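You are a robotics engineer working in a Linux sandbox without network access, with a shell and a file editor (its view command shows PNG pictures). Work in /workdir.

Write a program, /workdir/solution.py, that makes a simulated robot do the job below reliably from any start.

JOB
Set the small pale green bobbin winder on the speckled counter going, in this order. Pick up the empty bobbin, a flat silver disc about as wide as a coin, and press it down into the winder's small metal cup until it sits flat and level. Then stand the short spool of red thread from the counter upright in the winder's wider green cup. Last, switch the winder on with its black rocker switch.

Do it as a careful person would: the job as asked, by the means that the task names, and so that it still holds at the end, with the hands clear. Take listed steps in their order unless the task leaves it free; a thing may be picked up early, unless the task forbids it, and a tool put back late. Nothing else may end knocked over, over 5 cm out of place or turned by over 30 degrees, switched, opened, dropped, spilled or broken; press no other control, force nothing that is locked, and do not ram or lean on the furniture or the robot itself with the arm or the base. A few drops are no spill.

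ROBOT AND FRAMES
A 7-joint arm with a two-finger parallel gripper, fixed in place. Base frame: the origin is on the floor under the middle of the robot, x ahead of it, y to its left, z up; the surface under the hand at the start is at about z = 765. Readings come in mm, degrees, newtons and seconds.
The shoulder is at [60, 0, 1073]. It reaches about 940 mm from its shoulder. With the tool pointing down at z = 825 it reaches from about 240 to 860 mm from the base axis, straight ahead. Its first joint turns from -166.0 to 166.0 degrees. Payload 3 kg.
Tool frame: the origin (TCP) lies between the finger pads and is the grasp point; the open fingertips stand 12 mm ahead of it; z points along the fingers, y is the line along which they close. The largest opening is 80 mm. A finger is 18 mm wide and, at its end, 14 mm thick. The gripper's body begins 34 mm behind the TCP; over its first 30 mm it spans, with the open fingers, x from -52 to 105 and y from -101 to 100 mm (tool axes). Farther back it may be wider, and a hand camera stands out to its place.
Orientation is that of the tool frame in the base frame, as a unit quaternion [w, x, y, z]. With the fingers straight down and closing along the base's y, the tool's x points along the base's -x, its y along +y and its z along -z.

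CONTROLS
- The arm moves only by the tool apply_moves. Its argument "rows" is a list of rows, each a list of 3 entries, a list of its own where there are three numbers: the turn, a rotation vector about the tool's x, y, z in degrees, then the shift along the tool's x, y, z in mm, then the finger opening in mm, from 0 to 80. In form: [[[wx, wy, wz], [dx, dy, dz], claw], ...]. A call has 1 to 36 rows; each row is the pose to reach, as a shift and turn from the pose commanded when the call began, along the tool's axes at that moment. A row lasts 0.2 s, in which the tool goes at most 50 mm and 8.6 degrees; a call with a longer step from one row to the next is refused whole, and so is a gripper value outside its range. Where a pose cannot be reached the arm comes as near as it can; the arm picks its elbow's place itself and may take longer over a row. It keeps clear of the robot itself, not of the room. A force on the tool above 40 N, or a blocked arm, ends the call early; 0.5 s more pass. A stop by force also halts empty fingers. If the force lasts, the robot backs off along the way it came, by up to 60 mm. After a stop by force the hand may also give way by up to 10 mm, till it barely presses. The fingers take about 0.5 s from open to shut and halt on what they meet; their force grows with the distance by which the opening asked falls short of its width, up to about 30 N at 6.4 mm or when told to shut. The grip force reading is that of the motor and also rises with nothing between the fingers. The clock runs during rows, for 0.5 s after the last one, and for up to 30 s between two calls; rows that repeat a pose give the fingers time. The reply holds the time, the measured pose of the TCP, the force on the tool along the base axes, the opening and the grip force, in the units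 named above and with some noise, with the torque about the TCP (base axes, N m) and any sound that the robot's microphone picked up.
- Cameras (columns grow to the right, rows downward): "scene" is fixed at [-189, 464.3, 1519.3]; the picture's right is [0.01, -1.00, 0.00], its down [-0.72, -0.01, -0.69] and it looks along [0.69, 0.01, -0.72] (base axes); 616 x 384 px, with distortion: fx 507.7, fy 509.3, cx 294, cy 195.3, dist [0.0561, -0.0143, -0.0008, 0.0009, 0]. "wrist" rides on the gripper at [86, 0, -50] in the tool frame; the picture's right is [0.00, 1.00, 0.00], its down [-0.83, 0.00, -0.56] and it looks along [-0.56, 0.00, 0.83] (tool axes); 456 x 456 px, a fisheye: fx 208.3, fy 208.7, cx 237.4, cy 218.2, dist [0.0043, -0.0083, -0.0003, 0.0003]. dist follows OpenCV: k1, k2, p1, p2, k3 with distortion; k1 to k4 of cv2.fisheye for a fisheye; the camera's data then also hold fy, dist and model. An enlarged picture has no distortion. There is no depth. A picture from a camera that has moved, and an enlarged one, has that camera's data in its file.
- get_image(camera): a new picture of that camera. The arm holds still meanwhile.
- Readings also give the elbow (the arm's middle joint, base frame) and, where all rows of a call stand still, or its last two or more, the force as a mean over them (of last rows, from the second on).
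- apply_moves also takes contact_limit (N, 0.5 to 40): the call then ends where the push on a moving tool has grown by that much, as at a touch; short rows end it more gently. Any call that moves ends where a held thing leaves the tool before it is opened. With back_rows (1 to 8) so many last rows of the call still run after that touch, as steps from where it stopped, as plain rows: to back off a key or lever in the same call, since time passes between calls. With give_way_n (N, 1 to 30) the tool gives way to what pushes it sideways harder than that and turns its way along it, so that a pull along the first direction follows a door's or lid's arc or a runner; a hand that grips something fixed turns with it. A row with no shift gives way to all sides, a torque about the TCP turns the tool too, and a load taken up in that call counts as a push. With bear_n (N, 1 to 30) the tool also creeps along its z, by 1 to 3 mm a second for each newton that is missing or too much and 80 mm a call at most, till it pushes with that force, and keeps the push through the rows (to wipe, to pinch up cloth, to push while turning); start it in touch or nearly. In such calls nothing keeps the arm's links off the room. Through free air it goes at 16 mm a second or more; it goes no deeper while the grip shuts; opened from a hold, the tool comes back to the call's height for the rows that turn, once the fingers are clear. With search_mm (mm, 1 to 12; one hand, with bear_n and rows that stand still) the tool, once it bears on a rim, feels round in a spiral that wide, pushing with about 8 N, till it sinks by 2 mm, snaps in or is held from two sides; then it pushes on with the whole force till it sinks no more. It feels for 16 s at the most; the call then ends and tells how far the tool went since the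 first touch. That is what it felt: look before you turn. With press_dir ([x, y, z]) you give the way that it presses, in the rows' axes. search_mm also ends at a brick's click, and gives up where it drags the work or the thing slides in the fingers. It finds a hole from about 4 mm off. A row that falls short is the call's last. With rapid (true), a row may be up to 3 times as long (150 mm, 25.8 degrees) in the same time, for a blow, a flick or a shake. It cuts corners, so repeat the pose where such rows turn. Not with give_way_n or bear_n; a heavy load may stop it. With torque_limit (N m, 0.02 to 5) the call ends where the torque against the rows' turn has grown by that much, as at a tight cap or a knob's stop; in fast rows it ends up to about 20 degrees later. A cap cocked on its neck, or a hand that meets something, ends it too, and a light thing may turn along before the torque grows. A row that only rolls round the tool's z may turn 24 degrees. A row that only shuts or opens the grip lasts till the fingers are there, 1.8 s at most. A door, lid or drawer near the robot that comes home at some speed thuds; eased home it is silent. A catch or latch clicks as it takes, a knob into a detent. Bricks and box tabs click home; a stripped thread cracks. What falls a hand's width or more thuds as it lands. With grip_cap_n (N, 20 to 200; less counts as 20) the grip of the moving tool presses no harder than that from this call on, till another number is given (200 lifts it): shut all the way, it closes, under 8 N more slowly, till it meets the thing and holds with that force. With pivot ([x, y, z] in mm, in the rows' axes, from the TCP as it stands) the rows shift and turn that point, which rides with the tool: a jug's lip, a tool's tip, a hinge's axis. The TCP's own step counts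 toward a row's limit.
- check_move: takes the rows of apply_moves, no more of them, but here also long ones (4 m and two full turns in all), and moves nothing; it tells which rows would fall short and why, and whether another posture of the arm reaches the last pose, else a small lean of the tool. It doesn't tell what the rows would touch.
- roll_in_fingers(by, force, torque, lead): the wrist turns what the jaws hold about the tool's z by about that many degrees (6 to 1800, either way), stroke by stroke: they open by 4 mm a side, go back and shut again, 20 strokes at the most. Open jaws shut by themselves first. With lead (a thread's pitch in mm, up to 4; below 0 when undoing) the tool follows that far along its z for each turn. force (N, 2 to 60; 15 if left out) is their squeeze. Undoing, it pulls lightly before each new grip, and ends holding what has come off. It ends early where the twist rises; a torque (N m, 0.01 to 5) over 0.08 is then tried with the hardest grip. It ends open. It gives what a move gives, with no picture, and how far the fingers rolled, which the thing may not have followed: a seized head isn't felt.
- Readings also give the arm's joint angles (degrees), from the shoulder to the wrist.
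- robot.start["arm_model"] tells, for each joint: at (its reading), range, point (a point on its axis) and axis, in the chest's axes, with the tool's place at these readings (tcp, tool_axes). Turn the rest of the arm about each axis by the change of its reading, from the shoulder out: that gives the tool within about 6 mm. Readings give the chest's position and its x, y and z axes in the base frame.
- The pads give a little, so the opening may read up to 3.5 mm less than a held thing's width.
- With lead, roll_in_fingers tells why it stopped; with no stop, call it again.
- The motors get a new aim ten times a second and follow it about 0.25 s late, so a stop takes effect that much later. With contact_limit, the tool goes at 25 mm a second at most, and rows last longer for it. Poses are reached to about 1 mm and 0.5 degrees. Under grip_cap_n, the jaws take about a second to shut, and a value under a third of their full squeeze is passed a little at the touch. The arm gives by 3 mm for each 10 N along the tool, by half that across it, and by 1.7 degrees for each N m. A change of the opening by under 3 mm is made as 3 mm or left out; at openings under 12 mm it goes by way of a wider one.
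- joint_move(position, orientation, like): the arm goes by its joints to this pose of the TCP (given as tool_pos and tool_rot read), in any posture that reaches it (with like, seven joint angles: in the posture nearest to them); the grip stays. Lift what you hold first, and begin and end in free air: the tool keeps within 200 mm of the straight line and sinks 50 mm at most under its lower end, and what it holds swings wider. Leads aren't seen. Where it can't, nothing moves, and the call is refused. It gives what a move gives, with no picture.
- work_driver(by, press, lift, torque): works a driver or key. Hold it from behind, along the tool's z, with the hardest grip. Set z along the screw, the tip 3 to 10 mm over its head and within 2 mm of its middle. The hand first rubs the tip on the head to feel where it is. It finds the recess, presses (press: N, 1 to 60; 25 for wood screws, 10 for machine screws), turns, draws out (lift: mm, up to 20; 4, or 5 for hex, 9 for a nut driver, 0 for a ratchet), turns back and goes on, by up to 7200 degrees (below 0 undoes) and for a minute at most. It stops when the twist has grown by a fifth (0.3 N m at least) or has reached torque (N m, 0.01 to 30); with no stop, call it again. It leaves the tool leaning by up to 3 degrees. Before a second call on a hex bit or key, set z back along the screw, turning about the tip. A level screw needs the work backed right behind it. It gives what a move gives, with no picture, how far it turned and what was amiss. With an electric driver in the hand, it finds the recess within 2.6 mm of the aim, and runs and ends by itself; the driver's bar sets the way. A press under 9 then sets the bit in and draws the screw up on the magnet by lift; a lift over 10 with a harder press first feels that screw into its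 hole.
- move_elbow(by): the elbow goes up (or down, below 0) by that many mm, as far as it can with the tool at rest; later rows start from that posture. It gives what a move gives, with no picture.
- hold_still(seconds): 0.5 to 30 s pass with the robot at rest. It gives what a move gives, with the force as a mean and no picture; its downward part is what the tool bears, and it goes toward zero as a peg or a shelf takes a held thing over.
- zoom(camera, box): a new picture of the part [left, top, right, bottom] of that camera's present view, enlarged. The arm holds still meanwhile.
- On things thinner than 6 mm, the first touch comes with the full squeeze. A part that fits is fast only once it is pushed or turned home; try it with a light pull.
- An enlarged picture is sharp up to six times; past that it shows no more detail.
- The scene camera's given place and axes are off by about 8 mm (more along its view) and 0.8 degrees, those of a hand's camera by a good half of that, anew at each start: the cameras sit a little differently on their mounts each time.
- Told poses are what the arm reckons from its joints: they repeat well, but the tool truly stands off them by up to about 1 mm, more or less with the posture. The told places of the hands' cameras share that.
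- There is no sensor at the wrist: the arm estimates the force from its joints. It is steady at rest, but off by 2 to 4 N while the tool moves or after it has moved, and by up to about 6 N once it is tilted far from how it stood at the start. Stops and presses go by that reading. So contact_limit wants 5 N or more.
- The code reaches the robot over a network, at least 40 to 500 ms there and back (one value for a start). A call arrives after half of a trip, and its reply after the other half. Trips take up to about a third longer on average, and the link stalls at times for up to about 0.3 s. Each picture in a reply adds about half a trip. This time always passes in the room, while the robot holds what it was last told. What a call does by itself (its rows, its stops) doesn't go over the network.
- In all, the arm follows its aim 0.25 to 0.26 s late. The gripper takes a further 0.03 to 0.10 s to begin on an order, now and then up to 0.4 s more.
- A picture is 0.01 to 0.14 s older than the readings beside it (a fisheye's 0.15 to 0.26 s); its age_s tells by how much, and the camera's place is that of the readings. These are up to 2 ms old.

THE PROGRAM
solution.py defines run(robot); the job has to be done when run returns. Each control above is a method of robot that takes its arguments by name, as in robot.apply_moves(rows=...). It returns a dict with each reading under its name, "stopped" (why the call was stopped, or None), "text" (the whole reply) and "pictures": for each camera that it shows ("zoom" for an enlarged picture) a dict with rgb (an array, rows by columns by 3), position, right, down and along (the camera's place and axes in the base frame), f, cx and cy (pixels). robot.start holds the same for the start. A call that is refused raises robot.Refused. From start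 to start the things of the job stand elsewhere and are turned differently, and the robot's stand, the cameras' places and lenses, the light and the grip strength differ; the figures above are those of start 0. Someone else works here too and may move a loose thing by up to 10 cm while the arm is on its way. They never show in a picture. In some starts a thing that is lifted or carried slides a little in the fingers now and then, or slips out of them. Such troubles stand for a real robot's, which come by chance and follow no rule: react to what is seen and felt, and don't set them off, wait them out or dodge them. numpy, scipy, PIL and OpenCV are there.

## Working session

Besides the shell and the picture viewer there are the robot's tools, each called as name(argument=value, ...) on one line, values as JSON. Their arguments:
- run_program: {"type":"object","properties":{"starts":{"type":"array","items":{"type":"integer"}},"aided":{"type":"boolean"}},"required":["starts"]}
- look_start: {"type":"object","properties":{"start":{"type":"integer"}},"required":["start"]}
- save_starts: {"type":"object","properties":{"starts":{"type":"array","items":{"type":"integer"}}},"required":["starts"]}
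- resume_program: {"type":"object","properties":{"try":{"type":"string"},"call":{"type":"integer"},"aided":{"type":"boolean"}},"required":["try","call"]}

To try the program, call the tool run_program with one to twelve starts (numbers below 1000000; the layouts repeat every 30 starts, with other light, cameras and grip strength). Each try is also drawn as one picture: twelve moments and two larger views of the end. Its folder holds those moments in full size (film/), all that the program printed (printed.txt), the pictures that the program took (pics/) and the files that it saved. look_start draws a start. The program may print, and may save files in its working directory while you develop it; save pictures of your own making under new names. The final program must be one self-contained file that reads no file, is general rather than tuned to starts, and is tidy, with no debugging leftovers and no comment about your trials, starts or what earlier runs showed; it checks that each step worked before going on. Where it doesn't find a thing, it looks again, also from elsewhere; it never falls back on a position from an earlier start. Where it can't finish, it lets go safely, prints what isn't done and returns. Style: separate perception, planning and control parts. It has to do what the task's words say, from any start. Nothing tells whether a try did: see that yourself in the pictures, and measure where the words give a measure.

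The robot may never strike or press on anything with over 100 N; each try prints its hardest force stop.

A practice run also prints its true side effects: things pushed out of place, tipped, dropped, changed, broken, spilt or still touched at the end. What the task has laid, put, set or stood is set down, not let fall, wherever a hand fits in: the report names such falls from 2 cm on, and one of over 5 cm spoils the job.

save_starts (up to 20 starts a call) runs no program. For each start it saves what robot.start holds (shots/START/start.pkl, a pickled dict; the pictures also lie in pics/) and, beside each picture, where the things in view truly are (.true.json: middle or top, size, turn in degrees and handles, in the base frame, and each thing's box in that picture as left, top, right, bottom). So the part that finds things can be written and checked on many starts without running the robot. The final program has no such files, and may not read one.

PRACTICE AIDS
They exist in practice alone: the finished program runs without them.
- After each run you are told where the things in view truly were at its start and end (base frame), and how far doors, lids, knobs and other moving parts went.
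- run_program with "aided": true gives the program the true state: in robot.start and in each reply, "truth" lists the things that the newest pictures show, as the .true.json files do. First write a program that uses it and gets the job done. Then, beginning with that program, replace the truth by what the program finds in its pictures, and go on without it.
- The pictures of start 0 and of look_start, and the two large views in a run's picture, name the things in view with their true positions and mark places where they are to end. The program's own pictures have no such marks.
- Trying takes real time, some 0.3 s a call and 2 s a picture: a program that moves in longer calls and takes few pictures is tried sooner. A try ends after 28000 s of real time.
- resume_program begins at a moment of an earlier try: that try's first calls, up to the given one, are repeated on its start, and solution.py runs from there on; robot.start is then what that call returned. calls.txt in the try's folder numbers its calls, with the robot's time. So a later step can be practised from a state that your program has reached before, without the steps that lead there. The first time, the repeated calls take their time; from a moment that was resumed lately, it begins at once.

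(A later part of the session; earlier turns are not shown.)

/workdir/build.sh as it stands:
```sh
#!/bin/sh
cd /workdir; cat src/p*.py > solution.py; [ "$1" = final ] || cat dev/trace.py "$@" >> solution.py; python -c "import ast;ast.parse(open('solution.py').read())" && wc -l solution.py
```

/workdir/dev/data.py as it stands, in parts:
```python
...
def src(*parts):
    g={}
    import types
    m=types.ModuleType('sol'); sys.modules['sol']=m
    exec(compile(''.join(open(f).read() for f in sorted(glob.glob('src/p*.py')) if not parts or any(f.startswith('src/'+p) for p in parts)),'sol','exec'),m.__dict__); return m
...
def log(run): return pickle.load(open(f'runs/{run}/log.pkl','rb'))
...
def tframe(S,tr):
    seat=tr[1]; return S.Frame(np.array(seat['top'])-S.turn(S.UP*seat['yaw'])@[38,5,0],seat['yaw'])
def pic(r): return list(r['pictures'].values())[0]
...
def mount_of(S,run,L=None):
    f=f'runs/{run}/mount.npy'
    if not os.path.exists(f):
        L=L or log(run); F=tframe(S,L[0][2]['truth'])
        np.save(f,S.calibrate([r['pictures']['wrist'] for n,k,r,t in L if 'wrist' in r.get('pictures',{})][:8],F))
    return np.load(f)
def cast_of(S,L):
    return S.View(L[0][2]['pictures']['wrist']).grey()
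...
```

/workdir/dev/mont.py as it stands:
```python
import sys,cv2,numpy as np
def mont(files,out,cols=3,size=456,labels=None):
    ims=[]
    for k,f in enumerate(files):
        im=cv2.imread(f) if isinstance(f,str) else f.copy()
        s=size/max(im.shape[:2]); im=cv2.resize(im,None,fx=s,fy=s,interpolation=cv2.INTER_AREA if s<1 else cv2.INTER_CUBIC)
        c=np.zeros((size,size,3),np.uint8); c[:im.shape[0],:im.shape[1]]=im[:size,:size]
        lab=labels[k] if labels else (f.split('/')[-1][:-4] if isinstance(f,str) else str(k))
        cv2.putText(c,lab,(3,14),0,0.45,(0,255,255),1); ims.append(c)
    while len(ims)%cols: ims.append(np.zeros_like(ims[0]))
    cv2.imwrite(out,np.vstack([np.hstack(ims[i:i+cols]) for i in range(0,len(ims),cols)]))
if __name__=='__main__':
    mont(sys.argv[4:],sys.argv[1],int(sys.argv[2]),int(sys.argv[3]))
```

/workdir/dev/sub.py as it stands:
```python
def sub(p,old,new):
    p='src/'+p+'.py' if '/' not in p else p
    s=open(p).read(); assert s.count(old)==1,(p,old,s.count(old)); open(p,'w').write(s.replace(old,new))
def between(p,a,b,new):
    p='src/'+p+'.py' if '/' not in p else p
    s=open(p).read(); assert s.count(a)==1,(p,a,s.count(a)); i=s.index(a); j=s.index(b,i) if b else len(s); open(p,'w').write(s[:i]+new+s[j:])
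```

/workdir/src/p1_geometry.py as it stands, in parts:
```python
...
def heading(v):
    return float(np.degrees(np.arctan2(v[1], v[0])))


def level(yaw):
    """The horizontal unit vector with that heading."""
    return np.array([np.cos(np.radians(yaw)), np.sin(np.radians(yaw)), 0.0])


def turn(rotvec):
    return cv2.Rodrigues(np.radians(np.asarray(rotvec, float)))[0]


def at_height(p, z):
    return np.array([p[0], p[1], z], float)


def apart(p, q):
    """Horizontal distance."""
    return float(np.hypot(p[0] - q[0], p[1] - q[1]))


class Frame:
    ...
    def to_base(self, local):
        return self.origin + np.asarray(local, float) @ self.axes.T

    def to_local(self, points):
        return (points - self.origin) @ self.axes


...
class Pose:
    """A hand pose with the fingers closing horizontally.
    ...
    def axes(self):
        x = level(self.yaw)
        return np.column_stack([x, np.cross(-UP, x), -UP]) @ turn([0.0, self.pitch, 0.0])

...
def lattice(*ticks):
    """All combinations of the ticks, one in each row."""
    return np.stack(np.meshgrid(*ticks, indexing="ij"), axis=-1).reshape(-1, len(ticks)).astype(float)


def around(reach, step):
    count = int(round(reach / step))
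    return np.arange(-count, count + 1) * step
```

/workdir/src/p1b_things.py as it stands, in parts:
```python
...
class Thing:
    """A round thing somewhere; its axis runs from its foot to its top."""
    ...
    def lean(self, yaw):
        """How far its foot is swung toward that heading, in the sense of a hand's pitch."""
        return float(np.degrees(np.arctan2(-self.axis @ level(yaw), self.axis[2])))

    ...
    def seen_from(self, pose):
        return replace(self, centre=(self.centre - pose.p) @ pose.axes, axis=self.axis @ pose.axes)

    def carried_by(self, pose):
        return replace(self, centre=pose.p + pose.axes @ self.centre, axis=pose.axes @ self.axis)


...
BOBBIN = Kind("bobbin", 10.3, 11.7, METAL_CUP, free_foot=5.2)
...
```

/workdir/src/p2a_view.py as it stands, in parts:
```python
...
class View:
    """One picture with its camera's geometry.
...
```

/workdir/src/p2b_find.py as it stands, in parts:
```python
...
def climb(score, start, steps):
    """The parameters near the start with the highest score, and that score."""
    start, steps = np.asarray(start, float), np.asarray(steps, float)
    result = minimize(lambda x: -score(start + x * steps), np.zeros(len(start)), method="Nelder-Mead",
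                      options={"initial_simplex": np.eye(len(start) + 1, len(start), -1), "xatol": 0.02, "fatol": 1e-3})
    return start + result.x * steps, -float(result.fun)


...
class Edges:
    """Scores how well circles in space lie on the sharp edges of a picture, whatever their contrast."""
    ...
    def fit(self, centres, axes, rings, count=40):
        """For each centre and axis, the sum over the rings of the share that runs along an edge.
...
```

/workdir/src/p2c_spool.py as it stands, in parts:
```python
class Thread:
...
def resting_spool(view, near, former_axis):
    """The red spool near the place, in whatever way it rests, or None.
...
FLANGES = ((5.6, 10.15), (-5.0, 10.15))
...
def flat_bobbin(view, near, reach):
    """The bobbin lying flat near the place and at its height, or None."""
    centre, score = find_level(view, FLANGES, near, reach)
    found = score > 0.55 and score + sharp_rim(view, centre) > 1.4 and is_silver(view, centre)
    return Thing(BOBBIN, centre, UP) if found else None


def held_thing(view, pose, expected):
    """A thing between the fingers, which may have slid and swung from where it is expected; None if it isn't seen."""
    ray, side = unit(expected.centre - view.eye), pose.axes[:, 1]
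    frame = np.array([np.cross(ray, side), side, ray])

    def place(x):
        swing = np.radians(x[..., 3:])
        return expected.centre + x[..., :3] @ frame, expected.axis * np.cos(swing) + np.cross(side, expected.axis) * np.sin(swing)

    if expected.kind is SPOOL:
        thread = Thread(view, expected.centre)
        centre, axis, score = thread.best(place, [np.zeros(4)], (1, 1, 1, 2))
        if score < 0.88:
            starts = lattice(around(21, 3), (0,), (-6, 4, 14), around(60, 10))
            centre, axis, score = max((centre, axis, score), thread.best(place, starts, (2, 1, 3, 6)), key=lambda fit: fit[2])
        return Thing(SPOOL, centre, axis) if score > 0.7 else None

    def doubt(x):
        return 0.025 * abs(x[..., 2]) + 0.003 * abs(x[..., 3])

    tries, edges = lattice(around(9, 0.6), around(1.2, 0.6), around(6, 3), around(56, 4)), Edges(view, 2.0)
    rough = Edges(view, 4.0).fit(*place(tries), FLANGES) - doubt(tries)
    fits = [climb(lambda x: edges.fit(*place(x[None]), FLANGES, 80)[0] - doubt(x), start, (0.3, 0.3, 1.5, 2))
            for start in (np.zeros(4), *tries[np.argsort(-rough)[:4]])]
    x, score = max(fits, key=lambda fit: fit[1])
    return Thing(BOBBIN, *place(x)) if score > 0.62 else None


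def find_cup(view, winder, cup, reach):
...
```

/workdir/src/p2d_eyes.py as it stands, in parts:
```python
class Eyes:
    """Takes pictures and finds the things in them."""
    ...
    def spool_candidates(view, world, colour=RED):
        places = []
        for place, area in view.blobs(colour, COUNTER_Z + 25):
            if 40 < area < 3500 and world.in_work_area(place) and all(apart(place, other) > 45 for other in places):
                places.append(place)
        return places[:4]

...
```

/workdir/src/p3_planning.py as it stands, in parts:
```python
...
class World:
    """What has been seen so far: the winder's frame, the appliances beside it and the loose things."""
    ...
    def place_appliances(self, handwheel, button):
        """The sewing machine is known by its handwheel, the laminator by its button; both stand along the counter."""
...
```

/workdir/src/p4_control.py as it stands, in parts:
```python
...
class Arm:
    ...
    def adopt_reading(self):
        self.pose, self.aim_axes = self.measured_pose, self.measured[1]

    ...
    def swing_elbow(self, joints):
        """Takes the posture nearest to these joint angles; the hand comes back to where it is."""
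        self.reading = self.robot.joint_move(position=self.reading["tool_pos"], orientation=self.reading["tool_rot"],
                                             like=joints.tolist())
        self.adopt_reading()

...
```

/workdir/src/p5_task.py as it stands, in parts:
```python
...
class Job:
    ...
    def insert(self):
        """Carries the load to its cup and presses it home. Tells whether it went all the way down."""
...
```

View /workdir/m0.png

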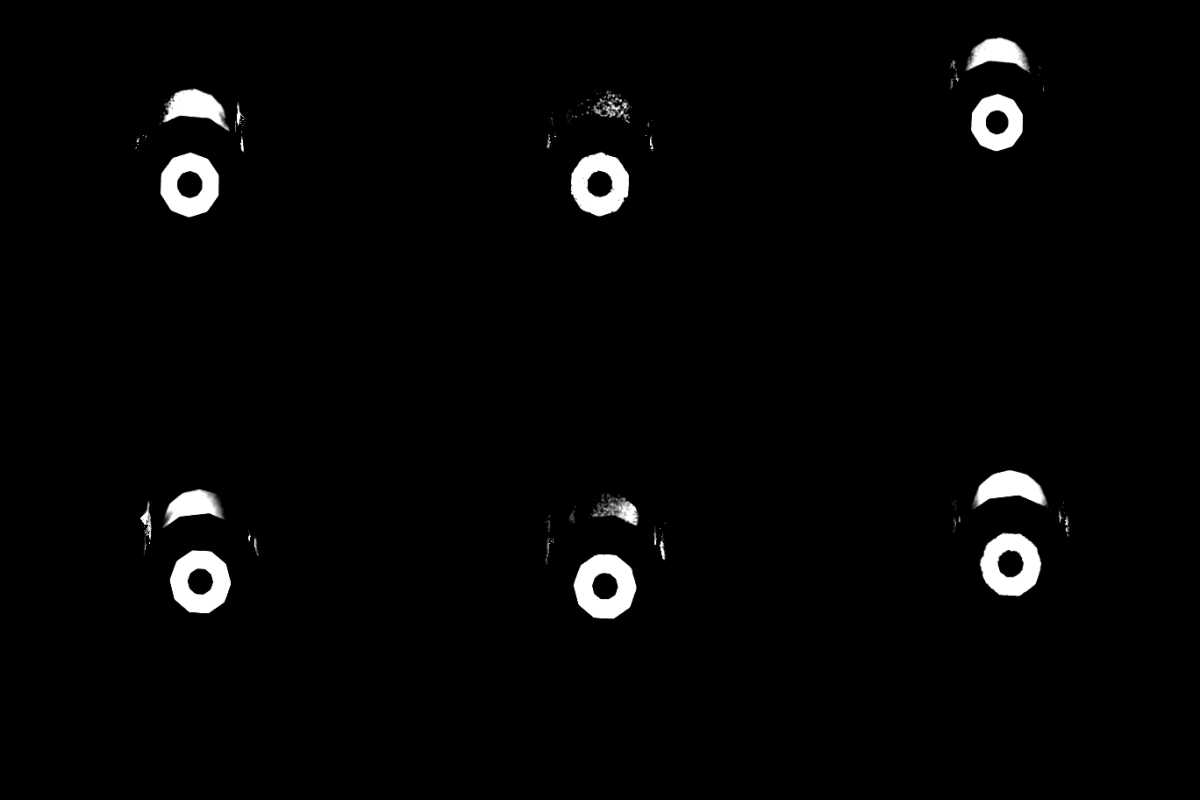

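```bash
cd /workdir && ls runs && cat > dev/loadtest.py <<'E'
import sys,os; sys.path.insert(0,'dev')
from data import *
S=src('p0','p1','p2a','p2b','p2c')
from scipy.spatial.transform import Rotation
def pose_of(r):
    ax=Rotation.from_quat(np.roll(r['tool_rot'],-1)).as_matrix(); yaw=S.heading(ax[:,1])+90
    return S.Pose(np.array(r['tool_pos']),yaw,float(np.degrees(np.arctan2(ax[:,2]@S.level(yaw),-ax[2,2]))))
def cases(run):
    L=log(run); mount=mount_of(S,run,L); cast=cast_of(S,L); pose=None; held=None; last=None; tr=None; prev=None
    for i,(n,k,r,t) in enumerate(L):
        if 'tool_pos' in r: pose=pose_of(r)
        tr=r.get('truth') or tr
        kind=S.BOBBIN if 'bobbin' in t else S.SPOOL; x=tr and tr[0 if kind is S.BOBBIN else 2]
        if n=='zoom' and '/pick_up' in t and 'inspect' in t: last=S.View(pic(r),mount,cast); lastx=x
        if n=='apply_moves' and t.endswith('pick_up') and k['rows'][0][2]==0 and prev!=0 and last is not None:
            c=np.array(lastx['centre'])
            th=S.flat_bobbin(last,S.at_height(c,770.85),9) if kind is S.BOBBIN else S.resting_spool(last,c,S.UP)
            held=th and th.seen_from(pose); t0=(np.array(x['centre'])-pose.p)@pose.axes; n0=i
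        if n=='apply_moves': prev=k['rows'][0][2]
        if n=='zoom' and t.endswith('/load') and held is not None:
            yield i,S.View(pic(r),mount,cast),pose,held,x,t0,n0
if __name__=='__main__':
  want=sys.argv[1]
  for run in sys.argv[2:]:
    for i,v,pose,held,x,t0,n0 in cases(run):
        if want not in held.kind.name: continue
        exp=held.carried_by(pose); t=time.time(); got=S.held_thing(v,pose,exp); R=S.turn(S.UP*pose.yaw)
        true=((x['centre']-(pose.p+pose.axes@t0))@R).round(1)
        print(run,n0,i,'p%.0f'%pose.pitch,got and (((got.centre-exp.centre)@R).round(1).tolist(),'lean %.1f'%got.lean(pose.yaw)),'| true',true.tolist(),x['tilt'],'%.1fs'%(time.time()-t))
E
python dev/loadtest.py bobbin $(ls runs | grep '^01[0-24]') | sed 's/_start/ /'
```

```text
003_start0
004_start7
005_start7
006_start21
007_start0
007_start1
007_start2
007_start3
007_start4
007_start5
007_start6
007_start8
011_start100
011_start101
012_start101
012_start107
012_start110
012_start94
013_start94
014_start102
014_start106
014_start90
014_start94
011 100 45 47 p20 ([-0.4, -0.7, -0.5], 'lean 1.1') | true [0.2, -0.5, 0.3] 0 0.4s
011 100 61 63 p20 ([0.6, -0.2, 0.1], 'lean -0.3') | true [-0.2, 0.6, 0.1] 0 0.4s
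011 100 61 66 p20 ([1.0, -0.4, 0.7], 'lean 2.4') | true [-0.5, 0.3, -0.5] 0 0.4s
011 100 61 68 p20 ([0.6, -0.6, 0.1], 'lean 2.5') | true [-0.4, 0.5, -0.6] 4 0.4s
012 101 34 36 p20 ([0.2, 0.2, -0.1], 'lean -0.1') | true [-0.3, 0.1, -0.3] 0 0.4s
012 101 34 39 p20 ([0.5, -0.1, 0.7], 'lean 0.1') | true [-0.0, -0.1, -0.5] 0 0.3s
012 101 34 41 p20 ([0.5, -0.1, 0.5], 'lean -0.4') | true [-0.9, 0.1, -0.7] 0 0.4s
012 107 34 36 p20 ([-0.9, 0.0, 0.5], 'lean -1.4') | true [0.7, -0.1, 0.2] 0 0.3s
012 107 34 39 p21 ([-0.4, -0.3, 0.5], 'lean 1.4') | true [0.3, 0.1, -0.2] 1 0.3s
012 107 34 41 p21 ([-0.3, -0.1, 0.9], 'lean 0.6') | true [-0.4, 0.4, -0.7] 1 0.4s
012 110 35 37 p10 ([0.1, -1.7, 0.0], 'lean -1.5') | true [0.8, 0.1, -0.1] 0 0.4s
012 110 46 48 p20 ([0.2, -0.1, -0.4], 'lean 1.8') | true [0.5, 0.7, 0.3] 0 0.3s
012 110 46 51 p17 ([1.1, 0.2, 1.7], 'lean -2.3') | true [-0.0, -0.3, 0.2] 2 0.3s
012 110 46 53 p17 ([0.3, -0.0, 0.1], 'lean -5.2') | true [0.3, 0.6, 0.1] 2 0.3s
014 102 33 35 p20 ([0.7, -0.7, 0.4], 'lean -0.8') | true [0.3, -0.2, -0.8] 0 0.3s
014 102 33 38 p20 ([1.6, -0.8, 2.6], 'lean 0.1') | true [-0.1, 0.1, 0.1] 0 0.4s
014 102 33 40 p20 ([1.5, -1.0, 2.3], 'lean 0.0') | true [-0.0, 0.5, -0.6] 0 0.4s
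014 102 33 44 p20 ([2.1, -0.7, 1.6], 'lean -0.5') | true [1.7, 0.5, 0.0] 2 0.3s
014 102 33 47 p21 ([1.7, -0.7, 0.8], 'lean 1.5') | true [1.2, -0.3, -0.6] 2 0.4s
014 102 33 49 p21 ([1.6, -0.5, 1.3], 'lean -0.8') | true [0.6, 0.2, 0.0] 2 0.3s
014 102 33 53 p21 ([2.3, -1.2, 1.6], 'lean 1.7') | true [1.8, -0.3, -0.3] 1 0.4s
014 102 33 56 p21 ([1.9, -0.6, 1.5], 'lean -0.4') | true [1.2, 0.6, -0.5] 1 0.3s
014 102 33 58 p21 ([1.0, -1.0, -0.8], 'lean -1.5') | true [1.8, 0.3, 0.3] 2 0.3s
014 102 33 62 p21 ([2.2, -1.0, 1.9], 'lean 0.4') | true [1.2, -0.3, 0.1] 1 0.4s
014 102 33 65 p20 ([1.9, -0.6, 1.2], 'lean -0.7') | true [1.2, 0.2, -0.4] 1 0.3s
014 102 33 67 p20 ([2.0, -0.8, 1.8], 'lean -0.8') | true [1.3, 0.2, 0.2] 1 0.3s
014 102 33 71 p20 ([1.8, -0.4, 1.3], 'lean -1.1') | true [0.8, 0.4, 0.2] 1 0.3s
014 102 33 74 p20 ([0.2, -0.5, -0.2], 'lean -0.4') | true [1.6, -0.1, -0.3] 2 0.3s
014 102 33 76 p20 ([1.7, -0.7, 1.2], 'lean -1.8') | true [1.6, -0.1, -0.5] 2 0.3s
014 102 33 80 p20 ([2.6, -0.6, 2.5], 'lean -0.1') | true [1.0, 0.2, -0.4] 2 0.4s
014 102 33 82 p20 ([2.2, -0.8, 1.6], 'lean -0.6') | true [1.6, 0.3, -0.5] 1 0.3s
014 102 92 94 p20 ([-0.0, -0.3, -0.0], 'lean 1.1') | true [0.2, -0.1, 0.3] 0 0.4s
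014 102 92 97 p19 ([1.4, 0.1, 2.2], 'lean -1.1') | true [0.2, 0.4, -0.3] 1 0.4s
014 102 92 99 p19 ([1.1, -0.4, 1.6], 'lean -1.6') | true [0.4, -0.5, -0.9] 1 0.4s
014 106 34 36 p20 ([0.9, -0.8, 1.5], 'lean -0.6') | true [-0.1, 0.1, -0.9] 0 0.4s
014 106 50 52 p20 ([-0.1, -1.5, 0.1], 'lean 0.4') | true [-0.2, -0.7, 0.7] 3 0.4s
014 106 50 55 p20 ([-0.3, -0.8, 0.2], 'lean 0.1') | true [-0.2, -0.6, 0.2] 4 0.4s
014 106 50 57 p20 ([-0.2, -1.4, 0.5], 'lean 0.5') | true [-0.3, -0.4, 0.7] 4 0.4s
014 90 63 65 p20 ([-0.2, 1.0, 0.1], 'lean 1.3') | true [-0.5, 0.7, 0.7] 0 0.4s
014 90 63 68 p19 ([1.1, 0.5, 1.9], 'lean -1.8') | true [0.7, 1.1, -0.2] 1 0.4s
014 90 63 70 p19 ([1.0, -0.0, 1.5], 'lean -2.4') | true [0.0, 0.6, 0.3] 1 0.4s
014 90 63 74 p19 ([1.7, -0.1, -1.2], 'lean 0.6') | true [1.9, 0.7, -0.8] 1 0.4s
014 90 63 77 p23 ([2.0, 0.1, -0.8], 'lean 4.8') | true [2.2, 0.2, 0.4] 4 0.4s
014 90 63 79 p23 ([1.1, 0.0, -0.7], 'lean 4.6') | true [2.2, 1.1, -0.3] 4 0.4s
```

```bash
cd /workdir && cat dev/sub.py && python - <<'E'
import sys; sys.path.insert(0,'dev')
from sub import *
sub('p2c_spool','''    x, score = max(fits, key=lambda fit: fit[1])
    return Thing(BOBBIN, *place(x)) if score > 0.62 else None''','''    x, score = max(fits, key=lambda fit: fit[1])
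    vague = max(0.0, 2.5 - 1.5 * abs(x[0]))  # Its size tells its distance poorly, and what stays put in the picture hasn't slid.
    x[2] -= np.clip(x[2], -vague, vague)
    return Thing(BOBBIN, *place(x)) if score > 0.62 else None''')
sub('p2c_spool','''    tries, edges = lattice(around(9, 0.6), around(1.2, 0.6), around(6, 3), around(56, 4)), Edges(view, 2.0)
    rough = Edges(view, 4.0).fit(*place(tries), FLANGES) - doubt(tries)
    fits = [climb(lambda x: edges.fit(*place(x[None]), FLANGES, 80)[0] - doubt(x), start, (0.3, 0.3, 1.5, 2))''','''    tries, edges = lattice(around(9, 0.6), around(1.2, 0.6), around(6, 3), around(56, 4)), Edges(view, 2.0)
    rough, rims = Edges(view, 4.0).fit(*place(tries), FLANGES) - doubt(tries), [(z, BOBBIN.radius - 0.04) for z, _ in FLANGES]
    fits = [climb(lambda x: edges.fit(*place(x[None]), rims, 80)[0] - doubt(x), start, (0.3, 0.3, 1.5, 2))''')
E
python dev/loadtest.py bobbin $(ls runs | grep '^014') | sed 's/_start/ /'; python dev/loadtest.py spool $(ls runs | grep '^01[0-24]') | sed 's/_start/ /' > /tmp/old.txt; sed -i 's/^PALE_GREEN, RED, TEAL = .*/PALE_GREEN, RED, TEAL = ((-0.10, -0.22), 0.4), ((0.62, -0.05), 0.3), ((-0.55, 0.02), 0.15)/' src/p2b_find.py;  python dev/loadtest.py spool $(ls runs | grep '^01[0-24]') | sed 's/_start/ /' > /tmp/new.txt; paste <(cut -d'|' -f1 /tmp/old.txt) <(cut -d' ' -f6- /tmp/new.txt)
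```

```text
def sub(p,old,new):
    p='src/'+p+'.py' if '/' not in p else p
    s=open(p).read(); assert s.count(old)==1,(p,old,s.count(old)); open(p,'w').write(s.replace(old,new))
def between(p,a,b,new):
    p='src/'+p+'.py' if '/' not in p else p
    s=open(p).read(); assert s.count(a)==1,(p,a,s.count(a)); i=s.index(a); j=s.index(b,i) if b else len(s); open(p,'w').write(s[:i]+new+s[j:])
014 102 33 35 p20 ([0.3, -0.7, -0.2], 'lean -0.5') | true [0.3, -0.2, -0.8] 0 0.4s
014 102 33 38 p20 ([0.3, -0.7, 0.7], 'lean 1.0') | true [-0.1, 0.1, 0.1] 0 0.4s
014 102 33 40 p20 ([-0.1, -0.9, 0.1], 'lean 0.3') | true [-0.0, 0.5, -0.6] 0 0.4s
014 102 33 44 p20 ([0.6, -0.6, -0.4], 'lean -0.3') | true [1.7, 0.5, 0.0] 2 0.4s
014 102 33 47 p21 ([0.7, -0.7, -0.5], 'lean 1.7') | true [1.2, -0.3, -0.6] 2 0.4s
014 102 33 49 p21 ([0.4, -0.5, -0.3], 'lean -0.4') | true [0.6, 0.2, 0.0] 2 0.4s
014 102 33 53 p21 ([0.6, -1.2, -0.2], 'lean -0.1') | true [1.8, -0.3, -0.3] 1 0.4s
014 102 33 56 p21 ([0.6, -0.6, -0.4], 'lean -2.0') | true [1.2, 0.6, -0.5] 1 0.4s
014 102 33 58 p21 ([0.9, -0.8, -0.3], 'lean 0.1') | true [1.8, 0.3, 0.3] 2 0.5s
014 102 33 62 p21 ([0.4, -0.9, -0.3], 'lean -0.3') | true [1.2, -0.3, 0.1] 1 0.4s
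014 102 33 65 p20 ([0.7, -0.6, -0.5], 'lean -0.5') | true [1.2, 0.2, -0.4] 1 0.4s
014 102 33 67 p20 ([0.4, -0.8, -0.3], 'lean -0.6') | true [1.3, 0.2, 0.2] 1 0.4s
014 102 33 71 p20 ([0.5, -0.4, -0.4], 'lean -1.0') | true [0.8, 0.4, 0.2] 1 0.4s
014 102 33 74 p20 ([0.9, -0.8, -0.1], 'lean -0.9') | true [1.6, -0.1, -0.3] 2 0.4s
014 102 33 76 p20 ([0.5, -0.7, -0.4], 'lean -1.6') | true [1.6, -0.1, -0.5] 2 0.4s
014 102 33 80 p20 ([0.3, -0.6, -0.2], 'lean -3.5') | true [1.0, 0.2, -0.4] 2 0.4s
014 102 33 82 p20 ([0.8, -0.7, -0.6], 'lean 0.8') | true [1.6, 0.3, -0.5] 1 0.4s
014 102 92 94 p20 ([-0.3, -0.4, 0.2], 'lean 0.0') | true [0.2, -0.1, 0.3] 0 0.4s
014 102 92 97 p19 ([-0.2, 0.1, 0.2], 'lean -0.9') | true [0.2, 0.4, -0.3] 1 0.4s
014 102 92 99 p19 ([-0.1, -0.4, 0.1], 'lean -1.4') | true [0.4, -0.5, -0.9] 1 0.4s
014 106 34 36 p20 ([-0.1, -0.7, 0.1], 'lean -0.2') | true [-0.1, 0.1, -0.9] 0 0.4s
014 106 50 52 p20 ([-0.5, -1.5, 0.4], 'lean -1.5') | true [-0.2, -0.7, 0.7] 3 0.4s
014 106 50 55 p20 ([-0.1, -0.9, 0.1], 'lean 1.8') | true [-0.2, -0.6, 0.2] 4 0.4s
014 106 50 57 p20 ([-0.4, -1.6, 0.3], 'lean -1.8') | true [-0.3, -0.4, 0.7] 4 0.4s
014 90 63 65 p20 ([-0.2, 1.4, 0.1], 'lean 1.6') | true [-0.5, 0.7, 0.7] 0 0.4s
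014 90 63 68 p19 ([-0.2, 0.4, 0.2], 'lean -1.6') | true [0.7, 1.1, -0.2] 1 0.4s
014 90 63 70 p19 ([-0.1, 0.1, 0.0], 'lean -1.6') | true [0.0, 0.6, 0.3] 1 0.4s
014 90 63 74 p19 ([2.1, -0.1, 0.1], 'lean -4.3') | true [1.9, 0.7, -0.8] 1 0.4s
014 90 63 77 p23 ([1.8, 0.1, -1.2], 'lean 5.1') | true [2.2, 0.2, 0.4] 4 0.4s
014 90 63 79 p23 ([1.5, -0.2, -1.3], 'lean 4.5') | true [2.2, 1.1, -0.3] 4 0.5s
011 100 78 80 p20 ([0.2, -0.4, 0.4], 'lean 0.1') 	([0.4, -0.4, 0.6], 'lean 0.1') | true [0.6, 0.3, 0.5] 0 0.1s
011 100 78 83 p20 ([-0.1, -0.5, 0.6], 'lean -0.6') 	([-0.1, -0.4, 0.4], 'lean -0.2') | true [0.6, 0.5, 0.3] 1 0.1s
011 100 93 95 p20 ([-0.6, -0.8, -0.6], 'lean -0.0') 	([-0.5, -0.9, -0.5], 'lean 0.0') | true [-0.3, 1.3, -0.0] 1 0.1s
011 100 93 98 p20 ([0.4, -1.7, 0.1], 'lean -0.2') 	([0.4, -1.7, 0.1], 'lean -0.0') | true [0.4, 0.6, -0.0] 1 0.1s
011 100 93 100 p20 ([-0.1, -1.8, 0.2], 'lean 0.0') 	([0.1, -1.8, 0.5], 'lean -0.2') | true [-0.6, 0.9, 0.4] 1 0.1s
012 101 51 53 p20 ([-0.1, -0.9, -0.1], 'lean -0.1') 	([-0.1, -0.9, -0.1], 'lean -0.1') | true [-0.3, 0.2, -0.1] 0 0.1s
012 101 51 56 p20 ([-0.6, -0.4, -0.1], 'lean 0.2') 	([-0.6, -0.4, -0.1], 'lean 0.2') | true [0.2, 0.7, 0.5] 0 0.1s
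012 101 51 58 p20 ([-0.9, -0.4, -0.2], 'lean 0.4') 	([-0.8, -0.4, -0.1], 'lean 0.5') | true [-0.4, 0.3, -0.3] 0 0.1s
012 107 52 54 p40 ([-0.0, -0.1, 0.3], 'lean -0.6') 	([-0.1, -0.1, 0.1], 'lean -0.6') | true [-0.1, -0.4, 0.0] 0 0.5s
012 107 52 57 p40 ([0.3, 0.3, 0.2], 'lean 0.5') 	([0.3, 0.2, 0.1], 'lean 0.6') | true [0.5, -0.2, -0.4] 1 0.1s
012 107 52 59 p40 ([-0.3, 0.3, 0.2], 'lean 0.4') 	([-0.2, 0.3, 0.3], 'lean 0.3') | true [-0.7, -0.0, -0.3] 1 0.5s
012 110 63 65 p20 ([-0.2, 0.5, 0.1], 'lean -0.2') 	([-0.0, 0.5, 0.0], 'lean 0.1') | true [-0.5, -0.2, -0.2] 0 0.1s
012 110 77 79 p40 ([1.2, -0.8, -0.5], 'lean 93.9') 	([0.6, -0.9, -1.1], 'lean 92.7') | true [-0.9, 0.1, -0.6] 90 0.1s
012 110 77 81 p-30 ([-0.7, -0.3, -0.8], 'lean 25.2') 	([-1.0, -0.3, -0.5], 'lean 24.4') | true [-0.4, 0.1, 0.9] 20 0.1s
012 110 92 94 p20 ([0.3, -0.5, -0.1], 'lean 0.3') 	([0.2, -0.4, -0.2], 'lean 0.2') | true [-0.2, 0.2, 0.1] 0 0.1s
012 110 105 107 p-10 None 	None | true [0.1, -0.1, -0.3] 90 0.4s
012 110 105 109 p-10 ([-0.3, 0.8, -0.5], 'lean -89.0') 	([-0.2, 0.8, -0.4], 'lean -89.3') | true [0.5, -0.1, -0.2] 90 0.5s
012 110 120 122 p40 ([1.8, -1.1, -0.9], 'lean 93.5') 	([1.5, -1.3, -1.3], 'lean 92.2') | true [0.3, 0.6, -0.1] 90 0.1s
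012 110 120 125 p-30 ([-1.0, 0.0, -1.6], 'lean 23.2') 	([-1.2, 0.0, -1.5], 'lean 22.3') | true [-0.1, 0.4, -0.6] 20 0.1s
012 110 135 137 p20 ([0.6, 0.1, 0.6], 'lean 0.1') 	([0.6, 0.1, 0.6], 'lean 0.0') | true [-0.0, 0.2, 0.7] 0 0.1s
012 110 135 140 p20 ([0.5, 0.1, 0.3], 'lean 0.1') 	([0.6, 0.1, 0.4], 'lean 0.2') | true [-0.1, -0.0, 0.1] 0 0.1s
012 110 135 142 p20 ([0.5, -0.3, 0.6], 'lean 0.0') 	([0.6, -0.3, 0.8], 'lean -0.2') | true [0.2, 0.2, 0.6] 0 0.1s
014 102 109 111 p40 ([0.4, 1.9, 1.0], 'lean -0.8') 	([0.4, 1.9, 0.6], 'lean -0.4') | true [-0.2, 0.4, 0.5] 0 0.5s
014 102 109 114 p41 ([-7.5, 1.2, -2.6], 'lean -14.6') 	([0.1, 1.1, 1.3], 'lean 0.9') | true [0.5, 0.5, 0.4] 1 0.1s
014 102 109 117 p-15 ([0.7, 2.3, 0.4], 'lean -55.5') 	([0.7, 2.3, 0.4], 'lean -55.6') | true [0.6, 0.4, -0.5] 55 0.1s
014 102 109 119 p40 ([-0.2, 2.3, 0.1], 'lean 0.0') 	([-0.1, 2.3, 0.4], 'lean -0.1') | true [0.3, 0.1, -0.2] 0 0.1s
014 102 130 132 p20 ([0.4, -0.6, 0.3], 'lean 0.2') 	([0.7, -0.6, 0.6], 'lean 0.1') | true [0.2, -0.4, -0.1] 0 0.1s
014 102 130 135 p20 ([-0.1, -0.5, 0.6], 'lean 0.1') 	([-0.0, -0.5, 0.6], 'lean 0.4') | true [0.5, -0.2, -0.1] 0 0.1s
014 102 130 137 p20 ([-0.1, -0.5, 0.5], 'lean 0.3') 	([0.0, -0.5, 0.6], 'lean 0.4') | true [0.6, 0.5, 0.1] 0 0.1s
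014 106 67 69 p30 ([0.5, 0.2, 0.9], 'lean -0.1') 	([0.4, 0.2, 0.9], 'lean -0.1') | true [0.4, 0.3, -0.1] 0 0.5s
014 106 67 72 p30 ([-0.3, 0.5, 1.0], 'lean -0.2') 	([-0.2, 0.5, 1.0], 'lean 0.3') | true [0.2, 0.1, -0.5] 0 0.4s
014 106 67 74 p30 ([-0.6, 0.4, 0.6], 'lean 0.5') 	([-0.6, 0.4, 0.5], 'lean 0.5') | true [-0.1, 0.1, -0.5] 0 0.1s
014 90 90 92 p40 ([0.3, 0.6, -1.0], 'lean -1.4') 	([0.4, 0.6, -0.6], 'lean -1.6') | true [0.0, -0.2, -0.2] 0 0.5s
014 90 90 96 p41 ([-5.5, 1.7, -2.9], 'lean -12.7') 	([0.9, 1.6, -0.1], 'lean 1.2') | true [-1.4, 1.8, -0.7] 1 0.4s
014 90 90 98 p45 ([0.7, 1.5, -0.9], 'lean 4.8') 	([0.9, 1.5, -0.0], 'lean 4.7') | true [-1.7, 0.5, -0.0] 5 0.5s
014 90 90 100 p40 ([0.7, 1.4, -0.5], 'lean -0.3') 	([0.8, 1.4, -0.6], 'lean 0.1') | true [-1.4, 0.9, -0.2] 0 0.5s
014 90 110 112 p20 ([0.6, 1.5, 1.1], 'lean 0.2') 	([0.6, 1.5, 1.0], 'lean 0.4') | true [0.2, 0.8, 0.3] 1 0.1s
014 90 110 115 p20 ([1.4, 1.1, 0.9], 'lean -0.0') 	([1.5, 1.1, 1.1], 'lean -0.1') | true [1.4, 0.8, 0.2] 1 0.1s
014 90 110 117 p19 ([0.8, 1.1, 1.1], 'lean 0.0') 	([0.9, 1.1, 1.1], 'lean 0.2') | true [1.5, 0.6, -0.0] 1 0.1s
014 90 110 121 p19 ([0.9, 1.1, 1.2], 'lean -0.1') 	([0.9, 1.1, 1.3], 'lean -0.1') | true [1.5, 0.7, 0.9] 1 0.1s
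014 90 110 124 p19 ([1.5, 1.0, 1.1], 'lean -0.2') 	([1.5, 1.0, 1.1], 'lean -0.2') | true [1.4, 0.7, 0.6] 1 0.1s
014 90 110 126 p19 ([1.3, 1.4, 1.1], 'lean 0.0') 	([1.2, 1.4, 1.1], 'lean 0.0') | true [1.1, 0.9, 0.3] 1 0.1s
```

```bash
cd /workdir && python - <<'E'
import sys; sys.path.insert(0,'dev')
from sub import *
between('p4_control','    def swing_elbow','    def rise','''    def swing_elbow(self, joints):
        """Takes a posture near these joint angles, asking for more while it falls short. The hand comes back to its pose."""
        before, pose = self.joints, {"position": self.reading["tool_pos"], "orientation": self.reading["tool_rot"]}
        for part in (1.0, 1.5, 2.0, 2.6):
            if (self.joints - before) @ (joints - before) < 0.8 * (joints - before) @ (joints - before):
                self.reading = self.robot.joint_move(**pose, like=(before + part * (joints - before)).tolist())
        self.adopt_reading()

''')
E
cat > /tmp/a.py <<'E'
import sys; sys.path.insert(0,'dev')
from data import *
S=src('p0','p1','p2','p3_')
import os
for run in sorted(os.listdir('runs')):
    if run[:3] not in('011','012','014'): continue
    L=log(run); cast=cast_of(S,L); F=tframe(S,L[0][2]['truth']); w=S.World(F); w.place_appliances(F.to_base((-157.5,-101,0)),F.to_base((215,-61,0))); tr=L[0][2]['truth']; o=[]
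    for i,(n,k,r,t) in enumerate(L):
        tr=r.get('truth') or tr
        if n=='get_image' and k['camera']=='wrist':
            v=S.View(pic(r),mount_of(S,run),cast)
            c=[[F.to_local(p).round()[:2].tolist() for p in S.Eyes.spool_candidates(v,w,col) if S.apart(p,tr[2]['centre'])>45] for col in(((0.65,0),0.2),S.RED)]
            if c[0] or c[1]: o.append((i,len(c[0]),c[1]))
    print(run,o)
E
python /tmp/a.py; ./build.sh
```

```text
011_start100 [(7, 1, []), (11, 0, [[-359.0, -437.0]])]
011_start101 []
012_start101 []
012_start107 [(7, 0, [[-394.0, 113.0], [-369.0, 63.0]])]
012_start110 [(5, 0, [[-311.0, 52.0]]), (7, 1, [[-373.0, 49.0]])]
012_start94 [(7, 1, [])]
014_start102 [(5, 0, [[-317.0, 105.0]]), (7, 0, [[-353.0, 58.0], [-384.0, 107.0]])]
014_start106 []
014_start90 [(5, 0, [[-297.0, 45.0]]), (7, 1, [[-383.0, 56.0]])]
014_start94 [(7, 1, [])]
1577 solution.py
```

run_program(starts=[94,108,111,115], aided=true)

```text
start 94: the program ran to its end; ended at 106 s after 77 calls; force stops 1, the hardest at 40 N; side effects: none; picture: runs/015_start94/film.png
truly, at the start (base frame, mm): empty bobbin middle [688.0, 200.0, 771.0], turned -112.0 degrees; bobbin winder bobbin seat top [765.0, 82.0, 811.0], turned -90.0 degrees; thread spool middle [386.0, -74.0, 786.0], turned -89.0 degrees; bobbin winder spool holder top [770.0, 155.0, 808.0], turned -90.0 degrees; bobbin winder power switch middle [735.0, 120.0, 813.0], turned to -7.0 degrees (shut -7.0, open 7.0); sewing machine handwheel middle [660.0, 276.0, 985.0], turned to 0.0 degrees (shut 0.0, open 360.0); sewing machine stitch dial middle [590.0, 355.0, 915.0], turned to 0.0 degrees (shut 0.0, open 70.0); thread spool middle [670.0, 400.0, 1071.0], turned 0.0 degrees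; sewing machine middle [673.0, 490.0, 915.0], turned -90.0 degrees; sewing machine power switch middle [660.0, 285.0, 805.0], turned to -7.0 degrees (shut -7.0, open 7.0); sewing machine foot lever middle [660.0, 559.0, 933.0], turned to 0.2 degrees (shut 0.0, open 40.0); thread spool middle [510.0, 50.0, 786.0], turned 0.0 degrees; sewing machine reverse button middle [607.0, 640.0, 985.0], slid to -0.0 (shut 0.0, open 3.0); leather bookmark middle [420.0, 520.0, 766.0], turned -90.0 degrees; sewing machine start button middle [607.0, 640.0, 950.0], slid to -0.0 (shut 0.0, open 3.0)
truly, at the end (base frame, mm): empty bobbin middle [765.0, 82.0, 817.0], turned 87.0 degrees; bobbin winder bobbin seat top [765.0, 82.0, 811.0], turned 17.0 degrees; thread spool middle [772.0, 155.0, 829.0], turned -41.0 degrees; bobbin winder spool holder top [770.0, 155.0, 808.0], turned -90.0 degrees; bobbin winder power switch middle [735.0, 120.0, 813.0], turned to 7.0 degrees (shut -7.0, open 7.0); thread spool middle [510.0, 50.0, 786.0], turned 0.0 degrees; sewing machine handwheel middle [660.0, 276.0, 985.0], turned to 0.0 degrees (shut 0.0, open 360.0); sewing machine power switch middle [660.0, 285.0, 805.0], turned to -7.0 degrees (shut -7.0, open 7.0); bobbin winder spindle cup middle [765.0, 82.0, 811.0], turned to 2986.6 degrees (shut 0.0, open 360.0); bobbin winder middle [760.0, 120.0, 794.0], turned -90.0 degrees; laminator reverse button middle [700.0, -95.0, 858.0], slid to -0.0 (shut 0.0, open 3.0); card in a laminating pouch middle [520.0, -230.0, 795.0], turned -90.0 degrees; sewing machine middle [673.0, 490.0, 915.0], turned -90.0 degrees; laminator middle [690.0, -230.0, 810.0], turned -90.0 degrees; bobbin winder cord middle [938.0, 88.0, 796.0]; sewing machine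 cord middle [935.0, 283.0, 796.0]
truly, parts that move: bobbin winder power switch turns from -7 (shut) to 7 (open) degrees: -7 at the start, -7 to 7 on the way, 7 at the end; sewing machine handwheel turns from 0 (shut) to 360 (open) degrees: 0 at the start, 0 to 0 on the way, 0 at the end; sewing machine stitch dial turns from 0 (shut) to 70 (open) degrees: 0 at the start, 0 to 0 on the way, 0 at the end; sewing machine power switch turns from -7 (shut) to 7 (open) degrees: -7 at the start, -7 to -7 on the way, -7 at the end; sewing machine foot lever turns from 0 (shut) to 40 (open) degrees: 0.2 at the start, 0.2 to 0.2 on the way, 0.2 at the end; sewing machine reverse button slides from 0 (shut) to 3 (open) mm: -0 at the start, -0 to -0 on the way, -0 at the end; sewing machine start button slides from 0 (shut) to 3 (open) mm: -0 at the start, -0 to -0 on the way, -0 at the end; laminator reverse button slides from 0 (shut) to 3 (open) mm: -0 at the start, -0 to -0 on the way, -0 at the end
Done: the bobbin and the spool are in their cups and the winder runs.

start 108: the program ran to its end; ended at 108 s after 98 calls; force stops 0; side effects: none; picture: runs/015_start108/film.png
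truly, at the start (base frame, mm): empty bobbin middle [411.0, 530.0, 771.0], turned 102.0 degrees; bobbin winder bobbin seat top [412.0, 670.0, 811.0], turned -45.0 degrees; thread spool middle [91.0, 439.0, 786.0], turned -51.0 degrees; bobbin winder spool holder top [364.0, 725.0, 808.0], turned -45.0 degrees; bobbin winder power switch middle [364.0, 675.0, 813.0], turned to -7.0 degrees (shut -7.0, open 7.0); card in a laminating pouch middle [460.0, 276.0, 795.0], turned -45.0 degrees; laminator middle [580.0, 396.0, 810.0], turned -45.0 degrees; laminator reverse button middle [491.0, 499.0, 858.0], slid to -0.0 (shut 0.0, open 3.0)
truly, at the end (base frame, mm): empty bobbin middle [413.0, 669.0, 817.0], turned 29.0 degrees; bobbin winder bobbin seat top [412.0, 670.0, 811.0], turned 146.0 degrees; thread spool middle [365.0, 724.0, 829.0], turned 22.0 degrees; bobbin winder spool holder top [364.0, 725.0, 808.0], turned -45.0 degrees; bobbin winder power switch middle [364.0, 675.0, 813.0], turned to 7.0 degrees (shut -7.0, open 7.0); thread spool middle [255.0, 467.0, 786.0], turned 45.0 degrees; sewing machine handwheel middle [200.0, 733.0, 985.0], turned to 0.0 degrees (shut 0.0, open 360.0); sewing machine power switch middle [194.0, 739.0, 805.0], turned to -7.0 degrees (shut -7.0, open 7.0); bobbin winder spindle cup middle [412.0, 670.0, 811.0], turned to 3070.8 degrees (shut 0.0, open 360.0); bobbin winder middle [382.0, 693.0, 794.0], turned -45.0 degrees; laminator reverse button middle [491.0, 499.0, 858.0], slid to -0.0 (shut 0.0, open 3.0); thread spool middle [120.0, 827.0, 1071.0], turned 45.0 degrees; card in a laminating pouch middle [460.0, 276.0, 795.0], turned -45.0 degrees; sewing machine middle [58.0, 893.0, 915.0], turned -45.0 degrees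; laminator middle [580.0, 396.0, 810.0], turned -45.0 degrees; bobbin winder cord middle [531.0, 796.0, 796.0]
truly, parts that move: bobbin winder power switch turns from -7 (shut) to 7 (open) degrees: -7 at the start, -7 to 7 on the way, 7 at the end; laminator reverse button slides from 0 (shut) to 3 (open) mm: -0 at the start, -0 to -0 on the way, -0 at the end; sewing machine handwheel turns from 0 (shut) to 360 (open) degrees: 0 at the start, 0 to 0 on the way, 0 at the end; bobbin winder spindle cup turns from 0 (shut) to 360 (open) degrees: 0 at the start, 0 to 3070.8 on the way, 3070.8 at the end; sewing machine stitch dial turns from 0 (shut) to 70 (open) degrees: 0 at the start, 0 to 0 on the way, 0 at the end; sewing machine power switch turns from -7 (shut) to 7 (open) degrees: -7 at the start, -7 to -7 on the way, -7 at the end
Done: the bobbin and the spool are in their cups and the winder runs.

start 111: the program ran to its end; ended at 121 s after 85 calls; force stops 0; side effects: none; picture: runs/015_start111/film.png
truly, at the start (base frame, mm): empty bobbin middle [346.0, 544.0, 771.0], turned 164.0 degrees; bobbin winder bobbin seat top [448.0, 705.0, 811.0], turned -45.0 degrees; thread spool middle [165.0, 448.0, 786.0], turned 144.0 degrees; bobbin winder spool holder top [400.0, 760.0, 808.0], turned -45.0 degrees; bobbin winder power switch middle [400.0, 711.0, 813.0], turned to -7.0 degrees (shut -7.0, open 7.0); sewing machine handwheel middle [236.0, 768.0, 985.0], turned to 0.0 degrees (shut 0.0, open 360.0); sewing machine stitch dial middle [131.0, 775.0, 915.0], turned to 0.0 degrees (shut 0.0, open 70.0); thread spool middle [156.0, 863.0, 1071.0], turned 45.0 degrees; thread spool middle [290.0, 502.0, 786.0],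 turned 45.0 degrees
truly, at the end (base frame, mm): empty bobbin middle [447.0, 704.0, 817.0], turned 144.0 degrees; bobbin winder bobbin seat top [448.0, 705.0, 811.0], turned 156.0 degrees; thread spool middle [400.0, 760.0, 829.0], turned -117.0 degrees; bobbin winder spool holder top [400.0, 760.0, 808.0], turned -45.0 degrees; bobbin winder power switch middle [399.0, 710.0, 813.0], turned to 7.0 degrees (shut -7.0, open 7.0); thread spool middle [290.0, 502.0, 786.0], turned 45.0 degrees; sewing machine handwheel middle [236.0, 768.0, 985.0], turned to 0.0 degrees (shut 0.0, open 360.0); sewing machine power switch middle [230.0, 774.0, 805.0], turned to -7.0 degrees (shut -7.0, open 7.0); bobbin winder spindle cup middle [448.0, 705.0, 811.0], turned to 3801.2 degrees (shut 0.0, open 360.0); bobbin winder middle [417.0, 728.0, 794.0], turned -45.0 degrees; laminator reverse button middle [527.0, 534.0, 858.0], slid to -0.0 (shut 0.0, open 3.0); thread spool middle [156.0, 863.0, 1071.0], turned 45.0 degrees; card in a laminating pouch middle [495.0, 311.0, 795.0], turned -45.0 degrees; sewing machine middle [94.0, 928.0, 915.0], turned -45.0 degrees; laminator middle [615.0, 431.0, 810.0], turned -45.0 degrees; bobbin winder cord middle [566.0, 831.0, 796.0]
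truly, parts that move: bobbin winder power switch turns from -7 (shut) to 7 (open) degrees: -7 at the start, -7 to 7 on the way, 7 at the end; sewing machine handwheel turns from 0 (shut) to 360 (open) degrees: 0 at the start, 0 to 0 on the way, 0 at the end; sewing machine stitch dial turns from 0 (shut) to 70 (open) degrees: 0 at the start, 0 to 0 on the way, 0 at the end; laminator reverse button slides from 0 (shut) to 3 (open) mm: -0 at the start, -0 to -0 on the way, -0 at the end; sewing machine power switch turns from -7 (shut) to 7 (open) degrees: -7 at the start, -7 to -7 on the way, -7 at the end; bobbin winder spindle cup turns from 0 (shut) to 360 (open) degrees: 0 at the start, -5.5 to 3801.2 on the way, 3801.2 at the end
Done: the bobbin and the spool are in their cups and the winder runs.

start 115: the program ran to its end; ended at 163 s after 135 calls; force stops 0; side effects: none; picture: runs/015_start115/film.png
truly, at the start (base frame, mm): empty bobbin middle [84.0, 422.0, 771.0], turned -101.0 degrees; bobbin winder bobbin seat top [448.0, 564.0, 811.0], turned -45.0 degrees; thread spool middle [358.0, 122.0, 786.0], turned 98.0 degrees; bobbin winder spool holder top [400.0, 619.0, 808.0], turned -45.0 degrees; bobbin winder power switch middle [400.0, 569.0, 813.0], turned to -7.0 degrees (shut -7.0, open 7.0); card in a laminating pouch middle [495.0, 170.0, 795.0], turned -45.0 degrees; laminator reverse button middle [527.0, 392.0, 858.0], slid to -0.0 (shut 0.0, open 3.0); thread spool middle [290.0, 361.0, 786.0], turned 45.0 degrees; laminator middle [615.0, 290.0, 810.0], turned -45.0 degrees
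truly, at the end (base frame, mm): empty bobbin middle [449.0, 563.0, 817.0], turned -122.0 degrees; bobbin winder bobbin seat top [448.0, 564.0, 811.0], turned 169.0 degrees; thread spool middle [400.0, 617.0, 829.0], turned -61.0 degrees; bobbin winder spool holder top [400.0, 619.0, 808.0], turned -45.0 degrees; bobbin winder power switch middle [399.0, 569.0, 813.0], turned to 7.0 degrees (shut -7.0, open 7.0); thread spool middle [290.0, 361.0, 786.0], turned 45.0 degrees; sewing machine handwheel middle [236.0, 627.0, 985.0], turned to 0.0 degrees (shut 0.0, open 360.0); sewing machine power switch middle [230.0, 633.0, 805.0], turned to -7.0 degrees (shut -7.0, open 7.0); bobbin winder spindle cup middle [448.0, 564.0, 811.0], turned to 3094.2 degrees (shut 0.0, open 360.0); bobbin winder middle [417.0, 587.0, 794.0], turned -45.0 degrees; laminator reverse button middle [527.0, 392.0, 858.0], slid to -0.0 (shut 0.0, open 3.0); thread spool middle [156.0, 721.0, 1071.0], turned 45.0 degrees; card in a laminating pouch middle [495.0, 170.0, 795.0], turned -45.0 degrees; sewing machine middle [94.0, 787.0, 915.0], turned -45.0 degrees; laminator middle [615.0, 290.0, 810.0], turned -45.0 degrees; bobbin winder cord middle [566.0, 690.0, 796.0]
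truly, parts that move: bobbin winder power switch turns from -7 (shut) to 7 (open) degrees: -7 at the start, -7 to 7 on the way, 7 at the end; laminator reverse button slides from 0 (shut) to 3 (open) mm: -0 at the start, -0 to -0 on the way, -0 at the end; sewing machine handwheel turns from 0 (shut) to 360 (open) degrees: 0 at the start, 0 to 0 on the way, 0 at the end; sewing machine power switch turns from -7 (shut) to 7 (open) degrees: -7 at the start, -7 to -7 on the way, -7 at the end; bobbin winder spindle cup turns from 0 (shut) to 360 (open) degrees: 0 at the start, -3.8 to 3094.2 on the way, 3094.2 at the end; sewing machine stitch dial turns from 0 (shut) to 70 (open) degrees: 0 at the start, 0 to 0 on the way, 0 at the end
Done: the bobbin and the spool are in their cups and the winder runs.
```

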